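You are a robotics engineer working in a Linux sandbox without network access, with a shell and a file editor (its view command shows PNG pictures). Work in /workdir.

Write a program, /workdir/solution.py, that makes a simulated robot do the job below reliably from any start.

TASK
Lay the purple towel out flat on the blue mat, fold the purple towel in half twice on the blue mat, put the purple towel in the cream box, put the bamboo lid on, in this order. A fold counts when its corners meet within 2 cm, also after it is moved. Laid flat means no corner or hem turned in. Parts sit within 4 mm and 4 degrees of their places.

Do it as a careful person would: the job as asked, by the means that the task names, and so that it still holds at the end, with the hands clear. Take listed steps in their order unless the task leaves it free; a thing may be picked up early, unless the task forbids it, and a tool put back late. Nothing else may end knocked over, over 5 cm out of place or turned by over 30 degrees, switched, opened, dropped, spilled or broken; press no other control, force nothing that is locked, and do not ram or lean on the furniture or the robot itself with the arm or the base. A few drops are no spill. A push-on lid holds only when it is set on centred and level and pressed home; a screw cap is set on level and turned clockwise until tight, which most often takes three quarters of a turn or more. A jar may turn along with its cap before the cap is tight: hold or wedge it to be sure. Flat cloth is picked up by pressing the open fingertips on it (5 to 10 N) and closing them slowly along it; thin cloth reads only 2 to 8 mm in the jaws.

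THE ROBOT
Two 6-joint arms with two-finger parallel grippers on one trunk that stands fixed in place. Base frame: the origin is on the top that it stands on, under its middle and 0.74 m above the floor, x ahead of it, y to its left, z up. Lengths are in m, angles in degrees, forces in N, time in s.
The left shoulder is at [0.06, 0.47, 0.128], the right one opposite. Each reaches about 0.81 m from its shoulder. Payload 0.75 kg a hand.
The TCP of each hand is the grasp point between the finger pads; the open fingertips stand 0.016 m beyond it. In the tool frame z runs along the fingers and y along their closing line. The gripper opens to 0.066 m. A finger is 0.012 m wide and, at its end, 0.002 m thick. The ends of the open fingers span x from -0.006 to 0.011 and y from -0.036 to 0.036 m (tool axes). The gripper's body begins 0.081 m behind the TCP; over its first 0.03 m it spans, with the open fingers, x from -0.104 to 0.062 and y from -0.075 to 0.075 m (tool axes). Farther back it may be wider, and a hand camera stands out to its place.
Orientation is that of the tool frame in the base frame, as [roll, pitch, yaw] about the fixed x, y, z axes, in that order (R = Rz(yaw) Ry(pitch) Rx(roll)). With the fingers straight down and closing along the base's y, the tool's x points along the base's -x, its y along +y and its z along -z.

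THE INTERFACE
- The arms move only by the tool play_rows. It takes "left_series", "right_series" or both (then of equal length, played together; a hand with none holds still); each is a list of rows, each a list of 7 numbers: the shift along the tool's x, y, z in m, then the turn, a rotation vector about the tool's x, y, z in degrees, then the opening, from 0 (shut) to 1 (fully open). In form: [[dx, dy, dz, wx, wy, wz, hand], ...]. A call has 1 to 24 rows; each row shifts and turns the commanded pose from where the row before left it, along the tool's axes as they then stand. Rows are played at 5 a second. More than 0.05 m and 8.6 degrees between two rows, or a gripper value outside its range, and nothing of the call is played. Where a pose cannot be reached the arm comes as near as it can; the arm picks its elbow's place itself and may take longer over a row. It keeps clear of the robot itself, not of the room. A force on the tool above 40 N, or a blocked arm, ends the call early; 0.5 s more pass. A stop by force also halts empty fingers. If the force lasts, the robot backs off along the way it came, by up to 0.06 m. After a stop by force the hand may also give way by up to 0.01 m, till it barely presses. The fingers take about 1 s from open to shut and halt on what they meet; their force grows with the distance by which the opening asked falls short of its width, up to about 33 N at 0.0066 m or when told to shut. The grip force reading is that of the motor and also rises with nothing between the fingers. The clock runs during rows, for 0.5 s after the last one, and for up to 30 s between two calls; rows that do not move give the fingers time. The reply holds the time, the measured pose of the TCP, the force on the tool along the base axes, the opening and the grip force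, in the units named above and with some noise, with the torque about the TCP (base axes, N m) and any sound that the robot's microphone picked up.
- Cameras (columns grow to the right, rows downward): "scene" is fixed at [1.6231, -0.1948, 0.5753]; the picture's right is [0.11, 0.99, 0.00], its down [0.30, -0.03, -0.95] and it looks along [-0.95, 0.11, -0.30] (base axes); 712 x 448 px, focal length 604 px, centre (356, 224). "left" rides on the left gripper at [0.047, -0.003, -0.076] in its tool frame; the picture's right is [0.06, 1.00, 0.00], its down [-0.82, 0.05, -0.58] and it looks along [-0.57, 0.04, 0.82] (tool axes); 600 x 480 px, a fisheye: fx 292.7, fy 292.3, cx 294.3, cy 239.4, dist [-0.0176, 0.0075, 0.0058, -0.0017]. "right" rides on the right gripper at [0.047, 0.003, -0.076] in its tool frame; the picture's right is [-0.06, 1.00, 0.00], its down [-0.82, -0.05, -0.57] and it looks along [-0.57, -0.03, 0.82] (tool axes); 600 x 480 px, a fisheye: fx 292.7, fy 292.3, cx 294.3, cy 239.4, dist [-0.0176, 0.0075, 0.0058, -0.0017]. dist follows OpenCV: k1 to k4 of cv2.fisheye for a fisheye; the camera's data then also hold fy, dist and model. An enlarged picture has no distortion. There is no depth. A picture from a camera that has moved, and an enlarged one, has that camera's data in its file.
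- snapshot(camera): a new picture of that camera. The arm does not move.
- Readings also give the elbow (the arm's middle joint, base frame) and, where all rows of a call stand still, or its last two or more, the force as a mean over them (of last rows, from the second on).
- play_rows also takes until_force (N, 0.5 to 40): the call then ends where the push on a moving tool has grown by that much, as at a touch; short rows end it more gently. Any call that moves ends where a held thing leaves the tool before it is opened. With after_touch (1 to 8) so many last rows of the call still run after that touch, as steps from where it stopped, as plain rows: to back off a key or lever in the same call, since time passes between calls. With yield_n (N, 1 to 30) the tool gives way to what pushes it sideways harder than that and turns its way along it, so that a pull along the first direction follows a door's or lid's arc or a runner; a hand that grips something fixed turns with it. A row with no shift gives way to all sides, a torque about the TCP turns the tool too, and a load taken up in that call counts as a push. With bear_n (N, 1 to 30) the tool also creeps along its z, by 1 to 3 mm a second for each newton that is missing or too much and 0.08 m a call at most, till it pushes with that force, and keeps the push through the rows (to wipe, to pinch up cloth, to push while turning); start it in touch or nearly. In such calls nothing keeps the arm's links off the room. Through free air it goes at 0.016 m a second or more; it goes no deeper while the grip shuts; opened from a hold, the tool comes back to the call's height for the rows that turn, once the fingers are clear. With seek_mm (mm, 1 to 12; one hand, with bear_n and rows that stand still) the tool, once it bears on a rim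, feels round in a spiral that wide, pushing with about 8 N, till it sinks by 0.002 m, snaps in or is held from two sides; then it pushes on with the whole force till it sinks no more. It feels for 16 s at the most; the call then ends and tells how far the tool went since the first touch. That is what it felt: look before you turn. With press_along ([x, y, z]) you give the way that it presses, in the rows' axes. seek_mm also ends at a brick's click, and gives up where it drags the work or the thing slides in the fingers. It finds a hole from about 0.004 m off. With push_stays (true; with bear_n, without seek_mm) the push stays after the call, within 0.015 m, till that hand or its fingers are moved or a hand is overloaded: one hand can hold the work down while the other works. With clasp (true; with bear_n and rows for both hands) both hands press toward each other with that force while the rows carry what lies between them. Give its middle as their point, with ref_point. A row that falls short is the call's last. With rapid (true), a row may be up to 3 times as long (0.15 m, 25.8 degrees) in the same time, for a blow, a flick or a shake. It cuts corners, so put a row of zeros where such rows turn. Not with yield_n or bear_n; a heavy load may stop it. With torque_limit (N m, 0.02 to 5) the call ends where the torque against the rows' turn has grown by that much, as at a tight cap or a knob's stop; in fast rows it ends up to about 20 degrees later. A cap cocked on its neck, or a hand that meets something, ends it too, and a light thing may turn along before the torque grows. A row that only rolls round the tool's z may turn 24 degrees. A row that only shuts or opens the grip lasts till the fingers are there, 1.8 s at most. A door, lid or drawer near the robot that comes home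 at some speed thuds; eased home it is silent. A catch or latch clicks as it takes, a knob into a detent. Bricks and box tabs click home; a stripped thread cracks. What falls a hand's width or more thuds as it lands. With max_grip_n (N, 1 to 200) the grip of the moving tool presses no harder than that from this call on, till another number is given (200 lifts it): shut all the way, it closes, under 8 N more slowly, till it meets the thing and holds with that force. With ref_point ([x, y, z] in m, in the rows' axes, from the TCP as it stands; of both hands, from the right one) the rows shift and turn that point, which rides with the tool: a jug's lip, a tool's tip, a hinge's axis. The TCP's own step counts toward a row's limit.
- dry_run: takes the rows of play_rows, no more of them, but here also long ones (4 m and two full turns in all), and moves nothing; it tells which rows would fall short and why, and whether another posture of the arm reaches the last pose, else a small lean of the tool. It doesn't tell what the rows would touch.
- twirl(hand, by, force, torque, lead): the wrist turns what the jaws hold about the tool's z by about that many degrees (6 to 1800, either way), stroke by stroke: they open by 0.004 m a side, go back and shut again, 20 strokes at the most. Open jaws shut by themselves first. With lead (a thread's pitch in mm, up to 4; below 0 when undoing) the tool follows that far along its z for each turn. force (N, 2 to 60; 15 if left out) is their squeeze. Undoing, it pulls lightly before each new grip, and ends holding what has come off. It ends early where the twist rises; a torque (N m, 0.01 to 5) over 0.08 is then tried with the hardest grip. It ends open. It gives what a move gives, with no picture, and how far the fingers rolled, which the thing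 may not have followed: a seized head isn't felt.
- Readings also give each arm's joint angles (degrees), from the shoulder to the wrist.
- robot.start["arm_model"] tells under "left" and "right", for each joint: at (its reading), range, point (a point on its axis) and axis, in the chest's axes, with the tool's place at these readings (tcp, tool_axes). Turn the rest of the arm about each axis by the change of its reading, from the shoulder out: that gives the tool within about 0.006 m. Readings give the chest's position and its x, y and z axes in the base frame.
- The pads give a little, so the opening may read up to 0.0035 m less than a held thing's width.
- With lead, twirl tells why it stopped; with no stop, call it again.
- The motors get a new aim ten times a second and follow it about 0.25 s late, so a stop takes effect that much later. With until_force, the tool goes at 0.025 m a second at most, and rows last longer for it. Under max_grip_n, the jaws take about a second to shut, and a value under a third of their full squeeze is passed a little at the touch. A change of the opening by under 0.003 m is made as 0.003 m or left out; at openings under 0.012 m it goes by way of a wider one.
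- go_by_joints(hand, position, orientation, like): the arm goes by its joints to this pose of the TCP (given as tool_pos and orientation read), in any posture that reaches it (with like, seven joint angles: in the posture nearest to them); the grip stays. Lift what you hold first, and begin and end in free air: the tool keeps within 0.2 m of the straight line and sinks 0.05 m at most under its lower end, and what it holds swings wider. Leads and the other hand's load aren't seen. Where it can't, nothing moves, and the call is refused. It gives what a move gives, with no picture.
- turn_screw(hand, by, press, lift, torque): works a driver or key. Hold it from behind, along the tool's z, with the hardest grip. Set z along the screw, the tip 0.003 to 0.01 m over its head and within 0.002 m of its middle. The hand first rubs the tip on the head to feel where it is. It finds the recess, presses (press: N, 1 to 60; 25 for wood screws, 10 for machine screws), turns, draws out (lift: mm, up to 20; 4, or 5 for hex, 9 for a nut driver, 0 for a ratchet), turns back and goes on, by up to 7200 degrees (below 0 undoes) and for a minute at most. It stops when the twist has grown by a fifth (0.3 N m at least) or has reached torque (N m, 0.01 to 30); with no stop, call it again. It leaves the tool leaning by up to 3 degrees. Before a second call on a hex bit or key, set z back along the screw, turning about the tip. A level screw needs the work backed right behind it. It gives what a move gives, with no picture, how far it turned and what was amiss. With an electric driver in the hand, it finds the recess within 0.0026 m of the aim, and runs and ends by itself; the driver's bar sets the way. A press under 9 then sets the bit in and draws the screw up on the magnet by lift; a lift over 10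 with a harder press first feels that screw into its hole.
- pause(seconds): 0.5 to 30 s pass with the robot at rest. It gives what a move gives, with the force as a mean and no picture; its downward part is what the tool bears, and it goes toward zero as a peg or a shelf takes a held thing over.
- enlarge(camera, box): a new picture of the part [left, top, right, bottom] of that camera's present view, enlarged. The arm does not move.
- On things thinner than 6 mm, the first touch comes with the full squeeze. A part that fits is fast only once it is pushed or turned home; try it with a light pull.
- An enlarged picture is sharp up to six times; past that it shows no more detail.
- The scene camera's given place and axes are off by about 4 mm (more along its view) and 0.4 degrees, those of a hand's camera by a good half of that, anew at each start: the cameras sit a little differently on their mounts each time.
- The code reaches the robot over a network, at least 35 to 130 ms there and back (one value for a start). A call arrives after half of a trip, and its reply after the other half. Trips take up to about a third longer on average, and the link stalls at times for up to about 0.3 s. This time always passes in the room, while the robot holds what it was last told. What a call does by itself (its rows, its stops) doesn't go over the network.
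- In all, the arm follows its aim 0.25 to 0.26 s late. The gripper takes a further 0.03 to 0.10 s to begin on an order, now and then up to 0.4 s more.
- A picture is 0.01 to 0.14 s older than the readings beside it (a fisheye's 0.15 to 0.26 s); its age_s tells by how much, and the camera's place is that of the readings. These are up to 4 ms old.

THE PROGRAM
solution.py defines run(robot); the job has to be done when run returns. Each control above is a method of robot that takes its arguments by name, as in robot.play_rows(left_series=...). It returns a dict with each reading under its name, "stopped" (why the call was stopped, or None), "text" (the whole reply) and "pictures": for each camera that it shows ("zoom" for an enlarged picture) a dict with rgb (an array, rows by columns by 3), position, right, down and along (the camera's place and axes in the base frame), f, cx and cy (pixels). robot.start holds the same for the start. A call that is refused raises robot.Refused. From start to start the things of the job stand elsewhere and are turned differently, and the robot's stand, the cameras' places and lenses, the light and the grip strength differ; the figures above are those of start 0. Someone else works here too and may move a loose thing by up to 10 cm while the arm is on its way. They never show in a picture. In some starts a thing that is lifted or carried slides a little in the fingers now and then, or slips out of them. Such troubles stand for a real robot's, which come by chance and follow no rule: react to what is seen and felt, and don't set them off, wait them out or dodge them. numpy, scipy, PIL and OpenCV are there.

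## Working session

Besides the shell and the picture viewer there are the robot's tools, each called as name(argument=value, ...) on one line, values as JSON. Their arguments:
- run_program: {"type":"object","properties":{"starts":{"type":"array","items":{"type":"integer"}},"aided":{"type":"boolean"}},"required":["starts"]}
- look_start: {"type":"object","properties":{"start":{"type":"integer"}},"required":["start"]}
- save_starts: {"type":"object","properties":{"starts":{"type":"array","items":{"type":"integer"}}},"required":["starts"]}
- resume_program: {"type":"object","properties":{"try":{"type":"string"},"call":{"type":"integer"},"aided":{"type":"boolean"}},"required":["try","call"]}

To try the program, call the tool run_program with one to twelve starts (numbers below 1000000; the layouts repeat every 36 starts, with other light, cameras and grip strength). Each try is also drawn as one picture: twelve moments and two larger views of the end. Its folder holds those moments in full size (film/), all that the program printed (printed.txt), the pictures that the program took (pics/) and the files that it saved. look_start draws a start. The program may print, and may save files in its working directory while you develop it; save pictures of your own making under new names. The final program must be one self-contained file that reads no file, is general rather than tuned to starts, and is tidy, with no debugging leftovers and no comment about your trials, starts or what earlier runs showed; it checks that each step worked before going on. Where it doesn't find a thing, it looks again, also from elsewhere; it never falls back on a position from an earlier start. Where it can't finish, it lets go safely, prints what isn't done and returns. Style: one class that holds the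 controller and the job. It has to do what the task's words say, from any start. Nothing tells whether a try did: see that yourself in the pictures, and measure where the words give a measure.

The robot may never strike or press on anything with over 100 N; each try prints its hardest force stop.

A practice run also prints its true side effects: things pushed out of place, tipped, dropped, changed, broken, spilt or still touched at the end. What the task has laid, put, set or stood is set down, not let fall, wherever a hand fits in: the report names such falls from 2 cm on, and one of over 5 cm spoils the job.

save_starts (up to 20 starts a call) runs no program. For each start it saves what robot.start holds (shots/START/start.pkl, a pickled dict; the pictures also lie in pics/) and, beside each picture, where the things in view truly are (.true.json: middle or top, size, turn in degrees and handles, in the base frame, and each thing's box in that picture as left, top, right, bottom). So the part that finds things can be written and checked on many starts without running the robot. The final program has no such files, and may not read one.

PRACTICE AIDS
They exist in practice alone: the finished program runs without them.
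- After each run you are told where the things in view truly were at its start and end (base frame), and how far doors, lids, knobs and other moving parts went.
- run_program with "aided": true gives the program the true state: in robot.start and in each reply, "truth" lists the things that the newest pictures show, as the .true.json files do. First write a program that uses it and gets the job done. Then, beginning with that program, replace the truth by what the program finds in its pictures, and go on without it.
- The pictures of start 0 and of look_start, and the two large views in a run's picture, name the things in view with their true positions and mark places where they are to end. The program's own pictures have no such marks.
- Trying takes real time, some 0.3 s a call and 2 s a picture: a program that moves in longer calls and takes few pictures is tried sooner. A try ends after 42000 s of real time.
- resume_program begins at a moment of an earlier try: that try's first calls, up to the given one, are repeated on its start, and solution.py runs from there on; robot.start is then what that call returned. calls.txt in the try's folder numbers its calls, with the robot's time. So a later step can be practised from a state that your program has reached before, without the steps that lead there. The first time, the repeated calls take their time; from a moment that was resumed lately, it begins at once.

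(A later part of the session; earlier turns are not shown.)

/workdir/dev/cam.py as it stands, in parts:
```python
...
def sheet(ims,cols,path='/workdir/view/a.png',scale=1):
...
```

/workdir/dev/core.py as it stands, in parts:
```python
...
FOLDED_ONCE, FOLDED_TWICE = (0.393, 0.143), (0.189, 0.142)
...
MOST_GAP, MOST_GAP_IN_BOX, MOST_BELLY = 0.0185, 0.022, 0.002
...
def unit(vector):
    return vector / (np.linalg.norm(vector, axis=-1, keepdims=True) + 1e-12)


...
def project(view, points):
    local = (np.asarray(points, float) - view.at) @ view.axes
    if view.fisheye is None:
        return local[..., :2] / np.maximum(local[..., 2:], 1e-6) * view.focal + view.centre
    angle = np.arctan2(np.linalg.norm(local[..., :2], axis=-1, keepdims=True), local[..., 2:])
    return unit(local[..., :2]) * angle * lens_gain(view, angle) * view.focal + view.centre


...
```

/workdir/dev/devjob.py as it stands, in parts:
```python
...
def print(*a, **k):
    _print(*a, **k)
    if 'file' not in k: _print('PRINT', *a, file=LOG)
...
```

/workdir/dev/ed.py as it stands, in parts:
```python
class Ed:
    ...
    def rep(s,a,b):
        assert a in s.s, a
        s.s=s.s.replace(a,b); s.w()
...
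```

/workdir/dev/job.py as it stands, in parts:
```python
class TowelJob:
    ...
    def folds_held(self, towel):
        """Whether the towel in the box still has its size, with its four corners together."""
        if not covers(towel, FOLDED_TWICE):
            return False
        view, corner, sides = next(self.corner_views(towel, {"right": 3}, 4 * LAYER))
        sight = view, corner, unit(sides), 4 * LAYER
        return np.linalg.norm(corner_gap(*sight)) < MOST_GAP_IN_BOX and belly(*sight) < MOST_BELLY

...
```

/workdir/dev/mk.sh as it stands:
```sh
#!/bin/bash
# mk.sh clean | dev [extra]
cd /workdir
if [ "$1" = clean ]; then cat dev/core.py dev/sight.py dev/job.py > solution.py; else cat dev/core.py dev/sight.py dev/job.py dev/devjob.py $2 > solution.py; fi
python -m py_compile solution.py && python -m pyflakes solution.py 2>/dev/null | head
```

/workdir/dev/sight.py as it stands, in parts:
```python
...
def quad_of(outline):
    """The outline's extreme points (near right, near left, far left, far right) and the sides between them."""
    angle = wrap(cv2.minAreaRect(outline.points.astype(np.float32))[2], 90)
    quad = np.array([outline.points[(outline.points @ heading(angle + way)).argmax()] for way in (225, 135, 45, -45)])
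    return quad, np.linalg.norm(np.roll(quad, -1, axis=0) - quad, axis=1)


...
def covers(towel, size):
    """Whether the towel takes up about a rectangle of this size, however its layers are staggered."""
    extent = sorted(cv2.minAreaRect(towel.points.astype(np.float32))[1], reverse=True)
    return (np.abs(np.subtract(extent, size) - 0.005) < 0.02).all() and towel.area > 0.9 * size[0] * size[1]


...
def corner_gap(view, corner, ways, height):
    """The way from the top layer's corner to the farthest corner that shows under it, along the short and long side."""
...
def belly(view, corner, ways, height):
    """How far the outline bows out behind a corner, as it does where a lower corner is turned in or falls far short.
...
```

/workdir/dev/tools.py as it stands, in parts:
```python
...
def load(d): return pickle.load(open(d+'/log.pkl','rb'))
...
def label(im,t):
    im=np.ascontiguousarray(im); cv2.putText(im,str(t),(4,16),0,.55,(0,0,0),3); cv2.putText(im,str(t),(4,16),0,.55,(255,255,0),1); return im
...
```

```bash
cd /workdir/dev; cat sight.py | sed -n '/^def quad_of/,$p'; sed -n 1,75p core.py; time python t_r2.py 122_start185 122_start192 122_start199 122_start206
```

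```text
def quad_of(outline):
    """The outline's extreme points (near right, near left, far left, far right) and the sides between them."""
    angle = wrap(cv2.minAreaRect(outline.points.astype(np.float32))[2], 90)
    quad = np.array([outline.points[(outline.points @ heading(angle + way)).argmax()] for way in (225, 135, 45, -45)])
    return quad, np.linalg.norm(np.roll(quad, -1, axis=0) - quad, axis=1)


def lies_flat(towel):
    quad, sides = quad_of(towel)
    corners = [corner.at for corner in corners_of(towel) if corner.flaw < 1.2]
    return (len(corners) == 4 and cKDTree(corners).query(quad)[0].max() < 0.01 and len(towel.creases) < 60
            and (np.abs(sides - FLAT * 2) < 0.011).all() and towel.area > 0.985 * FLAT[0] * FLAT[1])


def is_smooth(towel):
    """Whether no turned-in hem or wrinkle shows, apart from the layers' edges along the outline."""
    return np.sum(depths_in_towel(towel, towel.creases[:, :2]) > 0.03) < 60


def has_size(towel, size, slack):
    return (np.abs(quad_of(towel)[1] - size * 2) < slack).all() and towel.area > 0.9 * size[0] * size[1]


def covers(towel, size):
    """Whether the towel takes up about a rectangle of this size, however its layers are staggered."""
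    extent = sorted(cv2.minAreaRect(towel.points.astype(np.float32))[1], reverse=True)
    return (np.abs(np.subtract(extent, size) - 0.005) < 0.02).all() and towel.area > 0.9 * size[0] * size[1]


def top_edge(view, corner, inward, aside, height):
    """How far inward of a corner the top layer's edge lies, at some distance aside from it.

    That edge is the innermost sharp step from dark to bright, or else the outline."""
    depth, spread = np.arange(-0.02, 0.06, 0.0005), np.linspace(-0.012, 0.012, 25)[:, None]
    steps = []
    for slant in np.linspace(-0.3, 0.3, 9):
        spots = corner + aside + spread[..., None] * unit(aside) + (depth + slant * spread)[..., None] * inward
        pixels = project(view, np.dstack([spots, np.full(spots.shape[:2], height)]))
        light = sample(view.light, pixels).mean(0)
        steps.append(gaussian_filter1d(light, 2, order=1) - gaussian_filter1d(median_filter(np.gradient(light), 25), 2))
    step = np.max(steps, axis=0)
    outline = depth[np.argmax(sample(towel_mask(view), pixels).mean(0) > 0.5)]
    found = (step == maximum_filter1d(step, 9)) & (step > EDGE_STEP) & (depth < outline + 0.045)
    return np.max(depth[found], initial=outline)


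def corner_gap(view, corner, ways, height):
    """The way from the top layer's corner to the farthest corner that shows under it, along the short and long side."""
    outline = outline_of([view], height)
    if outline is None or np.linalg.norm(outline.points - corner, axis=1).min() > 0.02:
        raise Setback("the towel is not where it was")
    top = [top_edge(view, corner, ways[0], 0.035 * ways[1], height), top_edge(view, corner, ways[1], 0.022 * ways[0], height)]
    points = (outline.points - corner) @ ways.T - CELL
    points = points[np.linalg.norm(points, axis=1) < 0.035]
    return max((top - points[(points @ slope).argmin()] for slope in ((1, 0.4), (0.4, 1))), key=np.linalg.norm)


def belly(view, corner, ways, height):
    """How far the outline bows out behind a corner, as it does where a lower corner is turned in or falls far short.

    Sharp steps right by the corner are the other layers' corners, and do not count."""
    span = np.arange(-0.025, 0.1, 0.0005)
    grid = np.stack(np.meshgrid(span, span, indexing="ij"), -1)
    pixels = project(view, np.dstack([corner + grid @ ways, np.full(grid.shape[:2], height)]))
    mask = cv2.GaussianBlur(sample(towel_mask(view, 0.25), pixels), (0, 0), 1.5) > 0.5
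    row, column = np.unravel_index(np.where(mask, grid.sum(-1), 1).argmin(), mask.shape)
    if max(row, column) > 110:
        raise Setback("the towel is not where it was")
    bows = []
    for side in (span[mask[row:row + 80].argmax(1)], span[mask[:, column:column + 130].argmax(0)]):
        side = side[6 + np.nonzero(side[:26] - side[4:30] > 0.0012)[0].max(initial=0):]
        bows.append((np.linspace(side[:3].mean(), side[-6:].mean(), len(side)) - side).max())
    return max(bows)


def shift_between(old, new, spot):
    """How far the outline around a spot lies from where it was seen before; None if it is not the same."""
    seen = new.points[~new.unseen & (np.linalg.norm(new.points - spot, axis=1) < 0.06)]
    if len(seen) < 12:
        return None
    tree, shift = cKDTree(old.points), np.zeros(2)
    for _ in range(30):
        gaps, nearest = tree.query(seen - shift)
        shift += np.average(seen - shift - old.points[nearest], axis=0, weights=1 / (gaps + 0.003))
    return shift if np.linalg.norm(shift) < 0.025 and np.median(gaps) < 0.006 else None


def corner_near(view, expected, height):
    """The towel's corner that the view shows by the expected place; that place if it shows none."""
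    outline = outline_of([view], height)
    found = [corner.at for corner in (corners_of(outline) if outline else []) if np.linalg.norm(corner.at - expected) < 0.035]
    return min(found, key=lambda at: np.linalg.norm(at - expected), default=expected)


def runs_on(towel, corner, way):
    """Whether a corner's side goes on as a crease where it meets other cloth, and so lies on top of it."""
    side, steps = corner.sides[(corner.sides @ way).argmax()], np.arange(0, 0.2, 0.004)
    entry = steps[np.argmax(depths_in_towel(towel, corner.at + steps[:, None] * side) > 0.009)]
    ahead, aside = ((towel.creases[:, :2] - corner.at) @ axis for axis in (side, across(side)))
    return np.sum((np.abs(ahead - entry - 0.005) < 0.015) & (np.abs(aside) < 0.012) & (np.abs(towel.creases[:, 2:] @ side) > 0.96)) > 5


def upper_edge(towel):
    """The left and right end of the long edge that lies on top of a towel doubled along its diagonal, or None.

    It runs from a square corner on the near side to one of the tips, more often the right one."""
    found = []
    for right, left in combinations(sorted(corners_of(towel), key=lambda corner: corner.at[1]), 2):
        along, length = unit(right.at - left.at), np.linalg.norm(right.at - left.at)
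        ends = (left, along), (right, -along)
        if 0.25 < abs(along[0]) < 0.76 and 0.28 < length < 0.425 and (towel.points.mean(0) - left.at) @ across(along) > 0:
            flaws = [min(end.flaw, 2) if (end.sides @ way).max() > 0.93 else 2 for end, way in ends]
            mirrored = int(along[0] < 0)
            on_top = flaws[mirrored] < 1.2 and runs_on(towel, *ends[mirrored])
            if on_top or not mirrored:
                found.append((sum(flaws) + 10 * abs(length - FLAT[0]) + mirrored - 3 * on_top, (left.at, right.at)))
    return min(found, key=lambda edge: edge[0], default=(0, None))[1]


def outer_edge(towel, way):
    """The left and right end of an open towel's far (way 1) or near (-1) edge; None unless it is a long one."""
    quad = quad_of(towel)[0]
    squares = [corner.at for corner in corners_of(towel) if corner.flaw < 1.2]
    left, right = (next((at for at in squares if np.linalg.norm(at - end) < 0.01), end) for end in quad[[2, 3] if way > 0 else [1, 0]])
    return (left, right) if 0.325 < np.linalg.norm(right - left) < 0.425 else None


def hanging_length(view, top):
    """How far the towel hangs below a point, as the scene camera sees it."""
    side, z = np.meshgrid(np.arange(-0.2, 0.2, CELL), np.arange(0, top[2], CELL))
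    plane = np.dstack([top[:2] + side[..., None] * across(unit(top[:2] - view.at[:2])), z])
    mask = morph(sample(towel_mask(view, 0.28), project(view, plane)) > 0.5, cv2.MORPH_CLOSE, 5)
    count, labels, stats, _ = cv2.connectedComponentsWithStats(mask.astype(np.uint8))
    if count < 2:
        raise Setback("the towel does not hang from the hand")
    return np.clip(top[2] - z[labels == 1 + stats[1:, 4].argmax()].min() + 0.018, 0.24, 0.44)


def depth_in(pose, points):
    """How far points lie inside the outline of the box or the lid; negative outside it."""
    return (CASE_HALF - np.abs((points - pose[:2]) @ turn(pose[3])[:2, :2])).min(-1)


def left_wall(box):
    return box[:2] + CASE_HALF * [[1, 1], [-1, 1]] @ turn(box[3])[:2, :2].T


def fit_box(view, guess, slant=0.5):
    """The rim's pose: first by the walls' colour, then by the bright rim around the opening."""
    spread = np.array([0.01, 0.01, 0.005, 3, slant, slant])
    pose, _ = fit_rectangle(view, warmth(view), CASE_HALF - 0.002, guess, spread, (0.015, 0.006), 0.02)
    return fit_rectangle(view, -view.light, OPENING_HALF, pose, spread / 2, (0.005, 0.003), 0.03)


def fit_lid(view, guess):
    spread = np.array([0.01, 0.01, 0.01, 3, 3, 3])
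    return fit_rectangle(view, view.red - view.blue, CASE_HALF, guess, spread, (0.02, 0.008, 0.004), 0.02)
from contextlib import suppress
from itertools import combinations
from types import SimpleNamespace

import cv2
import numpy as np
from scipy.ndimage import gaussian_filter, gaussian_filter1d, maximum_filter1d, median_filter
from scipy.optimize import least_squares
from scipy.spatial import cKDTree
from scipy.spatial.transform import Rotation

HANDS = ("left", "right")
SHOULDER = {"left": np.array([0.06, 0.47, 0.128]), "right": np.array([0.06, -0.47, 0.128])}
UPPER_ARM, FOREARM, WRIST_TO_TCP, TCP_TO_TIP = 0.3059, 0.3, 0.2, 0.016
FULL_OPENING = 0.066
FINGER_CORNER = (0.0075, 0.034)
MOST_LEAN, LONGEST_SPAN = 20, 0.588
LONGEST_ROW = np.array([0.049, 8.5])
FINGERS_DOWN = np.diag([-1.0, 1.0, -1.0])
OFFSET_SPREAD = np.array([0.015, 0.012, 0.012, 0.05, 0.03, 0.05, 0.01, 0.01, 0.003])
PLAY_SPREAD = np.repeat([0.0012, 0.004], 3)
MARKS, MOST_ROUNDS = 100, 60

MAT_HALF = np.array([0.185, 0.23])
GRID_HALF, GRID_STEP = np.array([0.16, 0.2]), 0.04
TABLE_TINT = np.array([-0.075, -0.035])

TOWEL_WIDTH, TOWEL_LENGTH, LAYER = 0.297, 0.396, 0.0055
FLAT, OPEN_AREA = (0.389, 0.287), 0.082
FOLDED_ONCE, FOLDED_TWICE = (0.393, 0.143), (0.189, 0.142)
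BOTH_HALVES, EDGE_STEP = (0.277, 0.364), 0.0055
MOST_GAP, MOST_GAP_IN_BOX, MOST_BELLY = 0.0185, 0.022, 0.002
EDGE_INSET, EDGE_BITE, EDGE_GRIP, HELD_HEM = 0.018, 0.012, 0.7, 0.031
FOLD_SHIFT, FOLD_INSET, STACK_INSET, STACK_SKEW = 0.0055, 0.05, 0.027, 14
STACK_ROOM, STACK_HELD, STACK_LEAST = 0.07, 0.012, 0.008
SCOOPS = {2: (0.056, 0.045, 0.005), 4: (0.066, 0.054, 0.0215)}
MOST_TILT, CARRY_TILT = 28, 21
LAYING = [(0.07, 0.25), (0.075, 0.19), (0.084, 0.17), (0.074, 0.148), (0.026, 0.1), (-0.013, 0.068), (-0.024, 0.052),
          (-0.022, 0.024), (-0.031, 0.02), (-0.04, 0.02), (-0.049, 0.02)]

CASE_HALF, OPENING_HALF = np.array([0.124, 0.099]), np.array([0.12, 0.095])
BOX_GAP, LEEWAY = 0.032, 0.018
RIM_HEIGHT, PLATE, PLUG, KNOB_GRIP = 0.055, 0.005, 0.007, 0.008

PARKING = {"left": ((0.3, 0.42), 0.25, 0), "right": ((0.28, -0.36), 0.24, 20)}
CLEAR_HEIGHT, LID_CARRY = 0.11, 0.105

CELL = 0.002
PLAN = np.stack(np.meshgrid(np.arange(0.0, 0.66, CELL), np.arange(-0.8, 0.8, CELL), indexing="ij"), -1)
WORKTOP = (np.abs(PLAN - [0.34, 0]) < [0.26, 0.64]).all(-1)


class Setback(Exception):
    """A step did not work out."""


# ---------------------------------------------------------------- geometry
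# A hand's pose is [x, y, z, yaw, lean_x, lean_y]: the point between its fingertips, the heading
# of its camera (the jaws close across it), and how far the fingers are swung toward +x and +y.

def rotation(vector):
    return Rotation.from_rotvec(np.asarray(vector, float)).as_matrix()


def turn(degrees):
    return rotation([0, 0, np.radians(degrees)])


def heading(degrees):
    return np.array([np.cos(np.radians(degrees)), np.sin(np.radians(degrees))])


def bearing(vector):
    return float(np.degrees(np.arctan2(vector[1], vector[0])))

185 247  F2 [188 144 182 139] size True inner 0 close True gap [-4 12] 12 hidden 3 area 0.0272 open
185 287   BOX [145 161 135 191] covers True gap [-2 20] 20
192 201  F2 [186 143 183 140] size True inner 0 close True gap [-5 9] 10 hidden 0 area 0.0277 open
192 243   BOX [145 167 133 181] covers True gap [2 9] 9
199 204  F2 [195 138 177 139] size True inner 0 close True gap [-5 14] 15 hidden 14 area 0.0275 open
199 247   BOX [143 165 117 194] covers True gap [0 0] 0
199 748  F2 [192 142 179 136] size True inner 0 close True gap [-1 10] 10 hidden 12 area 0.0281 open
199 792   BOX [143 167 143 175] covers True gap [-10 18] 21
206 263  F2 [193 147 176 140] size True inner 0 close True gap [-10 12] 16 hidden 12 area 0.0278 open
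206 304   BOX [145 170 134 183] covers True gap [-9 16] 19
real	0m6.461s
user	0m6.049s
sys	0m0.344s
```

View /workdir/view/a.png

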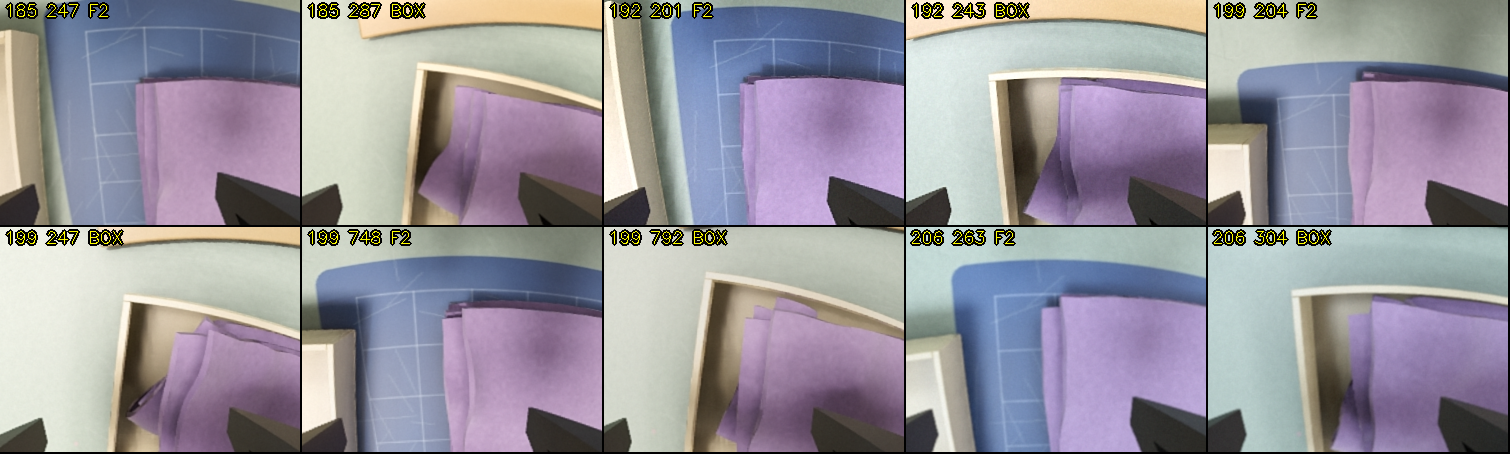

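```bash
cd /workdir/dev; ls -t | head -14; grep -l belly *.py; ls -t /tmp/*.pkl | head -30; for f in $(grep -l belly t_*.py); do echo "== $f"; cat $f; done
```

```text
sight_v19.py
core_v19.py
job_v19.py
job.py
core.py
t_ie.py
sight.py
k.txt
plan.json
x_funcs.py
sight_v18.py
core_v18.py
job_v18.py
t_id.py
job.py
job_v19.py
sight.py
sight_v19.py
t_ie.py
/tmp/r2_206.pkl
/tmp/r2_199.pkl
/tmp/r2_192.pkl
/tmp/r2_185.pkl
/tmp/ib.pkl
/tmp/r2_169.pkl
/tmp/r2_162.pkl
/tmp/r2_148.pkl
/tmp/r2_155.pkl
== t_ie.py
exec(open('/workdir/dev/tools.py').read())
for s,true,tw,far,u in sorted(pickle.load(open('/tmp/ib.pkl','rb')),key=lambda e:abs(e[1])):
    u=u or far; q=quad_of(tw)[0]; w=unit(np.array(sorted(q[[2,0]]-q[3],key=np.linalg.norm))); b=belly(u,q[3],w,0.022); g=np.linalg.norm(corner_gap(u,q[3],w,0.022))
    print(f'{s}:{true}: b{b*1000:.1f} g{g*1000:.0f}',end=' | ')
print('\nmat')
for s in (155,148,162):
    for tag,t,tw,vs,u in pickle.load(open(f'/tmp/r2_{s}.pkl','rb')):
        if u is None or tag!='F2': continue
        q=quad_of(tw)[0]; w=unit(np.array(sorted(q[[-1,-3]]-q[0],key=np.linalg.norm))); print(f'{s}@{t:.0f} b{belly(u,q[0],w,0.022)*1000:.1f}',end=' | ')
print('\naided mat')
for n in (116,118):
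    for d in runs(n):
        V,C=load(d)
        for note in pickle.load(open(d+'/notes.pkl','rb')):
            if note[0]=='meet' and note[4]==({'right':0},2):
                q=quad_of(note[3])[0]; w=unit(np.array(sorted(q[[-1,-3]]-q[0],key=np.linalg.norm))); print(d[-3:],f'b{belly(toview(V[note[2]]),q[0],w,0.022)*1000:.1f}',end=' | ')
```

```bash
cd /workdir/dev; cat > t_if.py <<'E'
exec(open('/workdir/dev/tools.py').read())
cases=pickle.load(open('/tmp/ib.pkl','rb'))
for s,true in ((185,25),(192,8),(199,27),(206,21)):
    tag,t,tw,vs,u=pickle.load(open(f'/tmp/r2_{s}.pkl','rb'))[-1]
    cases.append((s,true,tw,vs[0],u))
pickle.dump(cases,open('/tmp/ib2.pkl','wb'))
ims=[]
for s,true,tw,far,u in sorted(cases,key=lambda e:abs(e[1])):
    close=u is not None
    u=u or far; q,sd=quad_of(tw); w=unit(np.array(sorted(q[[2,0]]-q[3],key=np.linalg.norm))); b=belly(u,q[3],w,0.022); g=corner_gap(u,q[3],w,0.022)
    ext=sorted(cv2.minAreaRect(tw.points.astype(np.float32))[1], reverse=True)
    print(f'{s:>8} true {true:4} close {close:1} belly {b*1000:4.1f} gap {np.linalg.norm(g)*1000:3.0f}',(g*1000).round().astype(int),'sides',(sd*1000).round().astype(int),'ext',(np.array(ext)*1000).round(),'area',round(tw.area,4),'covers',covers(tw,FOLDED_TWICE))
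    p=project(u,[*q[3],0.02]).astype(int); x,y=np.clip(p[0]-70,0,600-170),np.clip(p[1]-50,0,480-140)
    ims.append(label(cv2.resize(u.rgb[y:y+140,x:x+170],None,fx=1.5,fy=1.5),f'{s} true {true} g{np.linalg.norm(g)*1000:.0f}'))
sheet(ims,7)
E
python t_if.py
```

```text
     192 true    8 close 1 belly  0.4 gap   9 [2 9] sides [145 167 133 181] ext [207. 150.] area 0.0267 covers True
      81 true    9 close 1 belly  0.4 gap  15 [ 3 14] sides [141 192 128 181] ext [199. 148.] area 0.027 covers True
     169 true   12 close 1 belly  1.6 gap  17 [ 8 15] sides [143 176 145 179] ext [202. 154.] area 0.0283 covers True
      82 true   15 close 1 belly  1.3 gap  10 [-3 10] sides [144 176 138 177] ext [196. 149.] area 0.027 covers True
     106 true   15 close 0 belly  1.1 gap   5 [0 5] sides [141 197 121 185] ext [204. 149.] area 0.0277 covers True
     117 true   15 close 1 belly  1.1 gap  18 [10 15] sides [141 187 138 182] ext [194. 148.] area 0.0274 covers True
     162 true   15 close 1 belly  0.6 gap  18 [-3 18] sides [141 166 137 200] ext [203. 146.] area 0.0272 covers True
     124 true   16 close 1 belly  0.9 gap  14 [-10  10] sides [142 189 138 189] ext [199. 147.] area 0.028 covers True
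      95 true   17 close 1 belly  1.7 gap   9 [-7  7] sides [145 181 143 183] ext [197. 150.] area 0.0277 covers True
      75 true   17 close 0 belly  2.2 gap  14 [-7 12] sides [144 172 103 196] ext [198. 152.] area 0.0263 covers True
     103 true   19 close 1 belly  0.4 gap  23 [-9 21] sides [142 197 127 180] ext [202. 149.] area 0.0278 covers True
     131 true   19 close 1 belly  1.3 gap  15 [-1 15] sides [145 191 144 176] ext [199. 153.] area 0.028 covers True
      74 true   21 close 1 belly  0.7 gap   8 [-4  6] sides [144 185 144 181] ext [195. 152.] area 0.0281 covers True
      96 true   21 close 1 belly  0.3 gap  27 [ 2 27] sides [141 194 132 184] ext [203. 146.] area 0.0274 covers True
     206 true   21 close 1 belly  0.7 gap  19 [-9 16] sides [145 170 134 183] ext [205. 151.] area 0.0276 covers True
      89 true   24 close 1 belly  0.8 gap  26 [-11  24] sides [144 175 137 180] ext [200. 150.] area 0.0272 covers True
      88 true   25 close 1 belly  5.0 gap   2 [-1  2] sides [145 179 137 183] ext [196. 151.] area 0.028 covers True
     185 true   25 close 1 belly  0.6 gap  20 [-2 20] sides [145 161 135 191] ext [210. 151.] area 0.0274 covers True
     110 true   27 close 1 belly  3.3 gap   5 [-3  4] sides [147 181 137 178] ext [195. 151.] area 0.0277 covers True
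     155 true   27 close 1 belly  7.2 gap  20 [-4 19] sides [141 168 124 179] ext [202. 150.] area 0.0264 covers True
     199 true   27 close 1 belly  1.4 gap  21 [-10  18] sides [143 167 143 175] ext [194. 152.] area 0.027 covers True
     109 true   28 close 1 belly  2.2 gap   8 [-4  7] sides [144 185 140 186] ext [196. 150.] area 0.0279 covers True
     148 true  -32 close 1 belly  3.6 gap  32 [-10  30] sides [141 198 125 175] ext [204. 152.] area 0.0279 covers True
     155 true  -33 close 1 belly  0.9 gap  33 [-3 32] sides [143 194 110 182] ext [204. 148.] area 0.0272 covers True
     148 true   34 close 1 belly  7.7 gap  11 [ 0 11] sides [143 175 139 178] ext [195. 149.] area 0.0267 covers True
```

```bash
cd /workdir/dev; cp job.py job_v19b.py
python - <<'E'
exec(open('ed.py').read())
Ed('core.py').rep("MOST_GAP, MOST_GAP_IN_BOX, MOST_BELLY = 0.0185, 0.022, 0.002","MOST_GAP, MOST_BELLY = 0.0185, 0.002")
Ed('job.py').rep("< MOST_GAP_IN_BOX and","< MOST_GAP and")
E
cat ed.py; grep -n "MOST_GAP\|MOST_ROUNDS" core.py job.py
for s in 185 199; do echo == $s; tail -62 ../runs/122_start$s/calls.txt | cut -c1-110 | awk '{printf "%s:%s:%s ", $1,$2,$3} END {print ""}'; done
python - <<'E'
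import glob,os,cv2,numpy as np
rows=[]
for s in (185,199):
    P=sorted(glob.glob(f'/workdir/runs/122_start{s}/pics/*.png'),key=lambda p:int(os.path.basename(p).split('_')[0]))
    P=[p for p in P if 'right' in p][-14:]
    ims=[]
    for p in P:
        im=cv2.resize(cv2.imread(p),(225,180)); cv2.putText(im,f'{s} '+os.path.basename(p)[:3],(3,14),0,.5,(0,255,255),1); ims.append(im)
    rows+=[np.hstack(ims[:7]),np.hstack(ims[7:])]
cv2.imwrite('/workdir/view/b.png',np.vstack(rows))
E
```

```text
class Ed:
    def __init__(s,p): s.p='/workdir/dev/'+p; s.s=open(s.p).read()
    def rep(s,a,b):
        assert a in s.s, a
        s.s=s.s.replace(a,b); s.w()
    def between(s,a,b,new):
        i=s.s.index(a); j=s.s.index(b,i); s.s=s.s[:i]+new+s.s[j:]; s.w()
    def w(s): open(s.p,'w').write(s.s)
core.py:22:MARKS, MOST_ROUNDS = 100, 60
core.py:32:MOST_GAP, MOST_BELLY = 0.0185, 0.002
job.py:312:        for _ in range(MOST_ROUNDS):
job.py:358:            if max(np.linalg.norm(gap), hidden) > MOST_GAP:
job.py:369:        return np.linalg.norm(corner_gap(*sight)) < MOST_GAP and belly(*sight) < MOST_BELLY
== 185
225:312.4:s 226:314.2:s 227:316.0:s 228:317.1:s 229:317.2:s 230:318.5:s 231:319.6:s 232:319.6:s 233:322.0:s 234:323.1:s 235:323.2:s 236:324.2:s 237:325.0:s 238:325.8:s 239:327.4:s 240:328.9:s 241:329.9:s 242:332.1:s 243:333.9:s 244:335.0:s 245:335.1:s 246:336.6:s 247:337.7:s 248:337.8:s 249:339.9:s 250:341.0:s 251:341.1:s 252:342.4:s 253:343.7:s 254:345.5:s 255:346.3:s 256:347.3:s 257:348.3:s 258:351.3:s 259:352.4:s 260:352.4:s 261:352.7:s 262:354.9:s 263:356.0:s 264:356.1:s 265:358.8:s 266:359.9:s 267:360.0:s 268:362.1:s 269:363.2:s 270:363.3:s 271:364.3:s 272:365.1:s 273:366.7:s 274:369.3:s 275:370.4:s 276:370.4:s 277:370.6:s 278:371.4:s 279:372.2:s 280:377.4:s 281:378.6:s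 282:379.4:s 283:380.2:s 284:381.3:s 285:381.4:s 286:383.4:s 
== 199
504:790.1:s 505:791.3:s 506:791.5:s 507:791.9:s 508:795.6:s 509:796.8:s 510:796.9:s 511:800.8:s 512:802.0:s 513:802.1:s 514:802.5:s 515:804.6:s 516:805.7:s 517:805.8:s 518:808.6:s 519:809.8:s 520:809.9:s 521:811.2:s 522:812.4:s 523:812.6:s 524:814.8:s 525:815.9:s 526:816.0:s 527:817.1:s 528:818.0:s 529:819.0:s 530:821.1:s 531:822.8:s 532:823.8:s 533:826.3:s 534:828.3:s 535:829.5:s 536:829.7:s 537:830.0:s 538:832.3:s 539:833.5:s 540:833.6:s 541:836.4:s 542:837.5:s 543:837.7:s 544:839.7:s 545:840.8:s 546:840.9:s 547:843.5:s 548:844.6:s 549:844.8:s 550:846.0:s 551:846.8:s 552:848.3:s 553:851.2:s 554:852.3:s 555:852.4:s 556:852.6:s 557:853.6:s 558:854.4:s 559:859.7:s 560:861.1:s 561:862.0:s 562:863.4:s 563:864.5:s 564:864.6:s 565:866.7:s 
```

View /workdir/view/b.png

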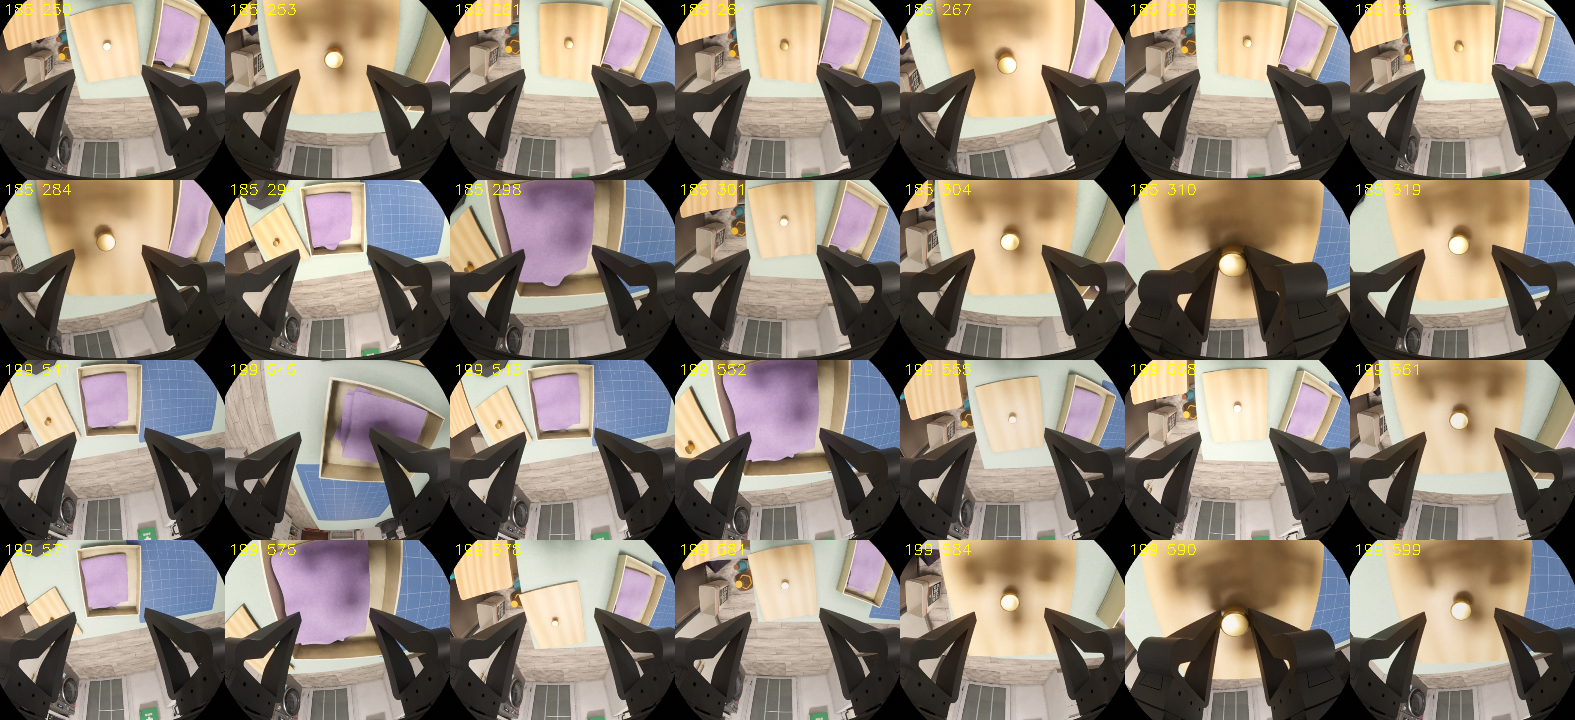

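```bash
cd /workdir/dev; cp sight.py sight_v20.py; cp job.py job_v20.py; sed 's/^MARKS, MOST_ROUNDS = 100, 60/MARKS, MOST_ROUNDS = 100, 120/' core.py > core_v20.py
sed -i 's/^MARKS, MOST_ROUNDS = 100, 60/MARKS, MOST_ROUNDS = 100, 16/' core.py; ./mk.sh clean; diff ../solution.py ../runs/122_start185/solution.py
```

```text
22c22
< MARKS, MOST_ROUNDS = 100, 16
---
> MARKS, MOST_ROUNDS = 100, 60
32c32
< MOST_GAP, MOST_BELLY = 0.0185, 0.002
---
> MOST_GAP, MOST_GAP_IN_BOX, MOST_BELLY = 0.0185, 0.022, 0.002
1068c1068
<         return np.linalg.norm(corner_gap(*sight)) < MOST_GAP and belly(*sight) < MOST_BELLY
---
>         return np.linalg.norm(corner_gap(*sight)) < MOST_GAP_IN_BOX and belly(*sight) < MOST_BELLY
```

run_program(starts=[213,220])

```text
start 213: the program ran to its end; ended at 603 s after 400 calls; force stops 0; side effects: none; picture: runs/123_start213/film.png
truly, at the start (base frame, m): purple towel middle [0.358, 0.42, 0.024], its own corners [[0.348, 0.339, 0.003], [0.463, 0.429, 0.009], [0.256, 0.478, 0.003], [0.38, 0.326, 0.042]], 23% lying open; blue mat top [0.335, 0.105, 0.0], turned 90.0 degrees; cream box top [0.287, -0.227, 0.005], turned 76.0 degrees; cream box middle [0.287, -0.227, 0.028], turned 76.0 degrees; bamboo lid middle [0.305, -0.472, 0.017], turned 90.0 degrees
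truly, at the end (base frame, m): purple towel middle [0.275, 0.117, 0.006], its own corners [[0.202, -0.079, 0.003], [0.21, 0.317, 0.008], [0.213, 0.314, 0.017], [0.204, -0.083, 0.015]], 51% lying open; blue mat top [0.335, 0.105, 0.0], turned 90.0 degrees; cream box top [0.286, -0.222, 0.005], turned 75.0 degrees; cream box middle [0.286, -0.222, 0.028], turned 75.0 degrees; bamboo lid middle [0.305, -0.472, 0.017], turned 90.0 degrees
Trying again: the folds came apart in the box.
Trying again: the towel did not hang by a corner.
Trying again: the load slipped out of the fingers.
Trying again: the load slipped out of the fingers.
Trying again: the towel did not hang by a corner.
Trying again: the load slipped out of the fingers.
Stopped: the towel does not come to lie as it should.
Not done: fold it once, fold it twice, put it in the box, put the lid on.

start 220: the program ran to its end; ended at 628 s after 440 calls; force stops 0; side effects: none; picture: runs/123_start220/film.png
truly, at the start (base frame, m): purple towel middle [0.405, 0.376, 0.025], its own corners [[0.391, 0.3, 0.003], [0.507, 0.388, 0.012], [0.3, 0.451, 0.003], [0.422, 0.284, 0.046]], 21% lying open; blue mat top [0.385, 0.055, 0.0], turned 90.0 degrees; cream box top [0.357, -0.284, 0.005], turned 78.0 degrees; cream box middle [0.357, -0.284, 0.028], turned 78.0 degrees; bamboo lid middle [0.386, -0.536, 0.017], turned 90.0 degrees
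truly, at the end (base frame, m): purple towel middle [0.389, 0.124, 0.012], its own corners [[0.417, -0.117, 0.003], [0.331, 0.156, 0.01], [0.412, 0.252, 0.029], [0.36, 0.071, 0.003]], 41% lying open; blue mat top [0.385, 0.055, 0.0], turned 90.0 degrees; cream box top [0.358, -0.283, 0.005], turned 78.0 degrees; cream box middle [0.358, -0.283, 0.028], turned 78.0 degrees; bamboo lid middle [0.386, -0.536, 0.017], turned 90.0 degrees
Trying again: the folds came apart in the box.
Stopped: the towel does not come to lie as it should.
Not done: lay the towel flat, fold it once, fold it twice, put it in the box, put the lid on.
```

```bash
cd /workdir; sed -i 's/^MARKS, MOST_ROUNDS = 100, 16/MARKS, MOST_ROUNDS = 100, 120/' solution.py dev/core.py; python -m py_compile solution.py && diff solution.py runs/123_start213/solution.py
```

```text
22c22
< MARKS, MOST_ROUNDS = 100, 120
---
> MARKS, MOST_ROUNDS = 100, 16
```

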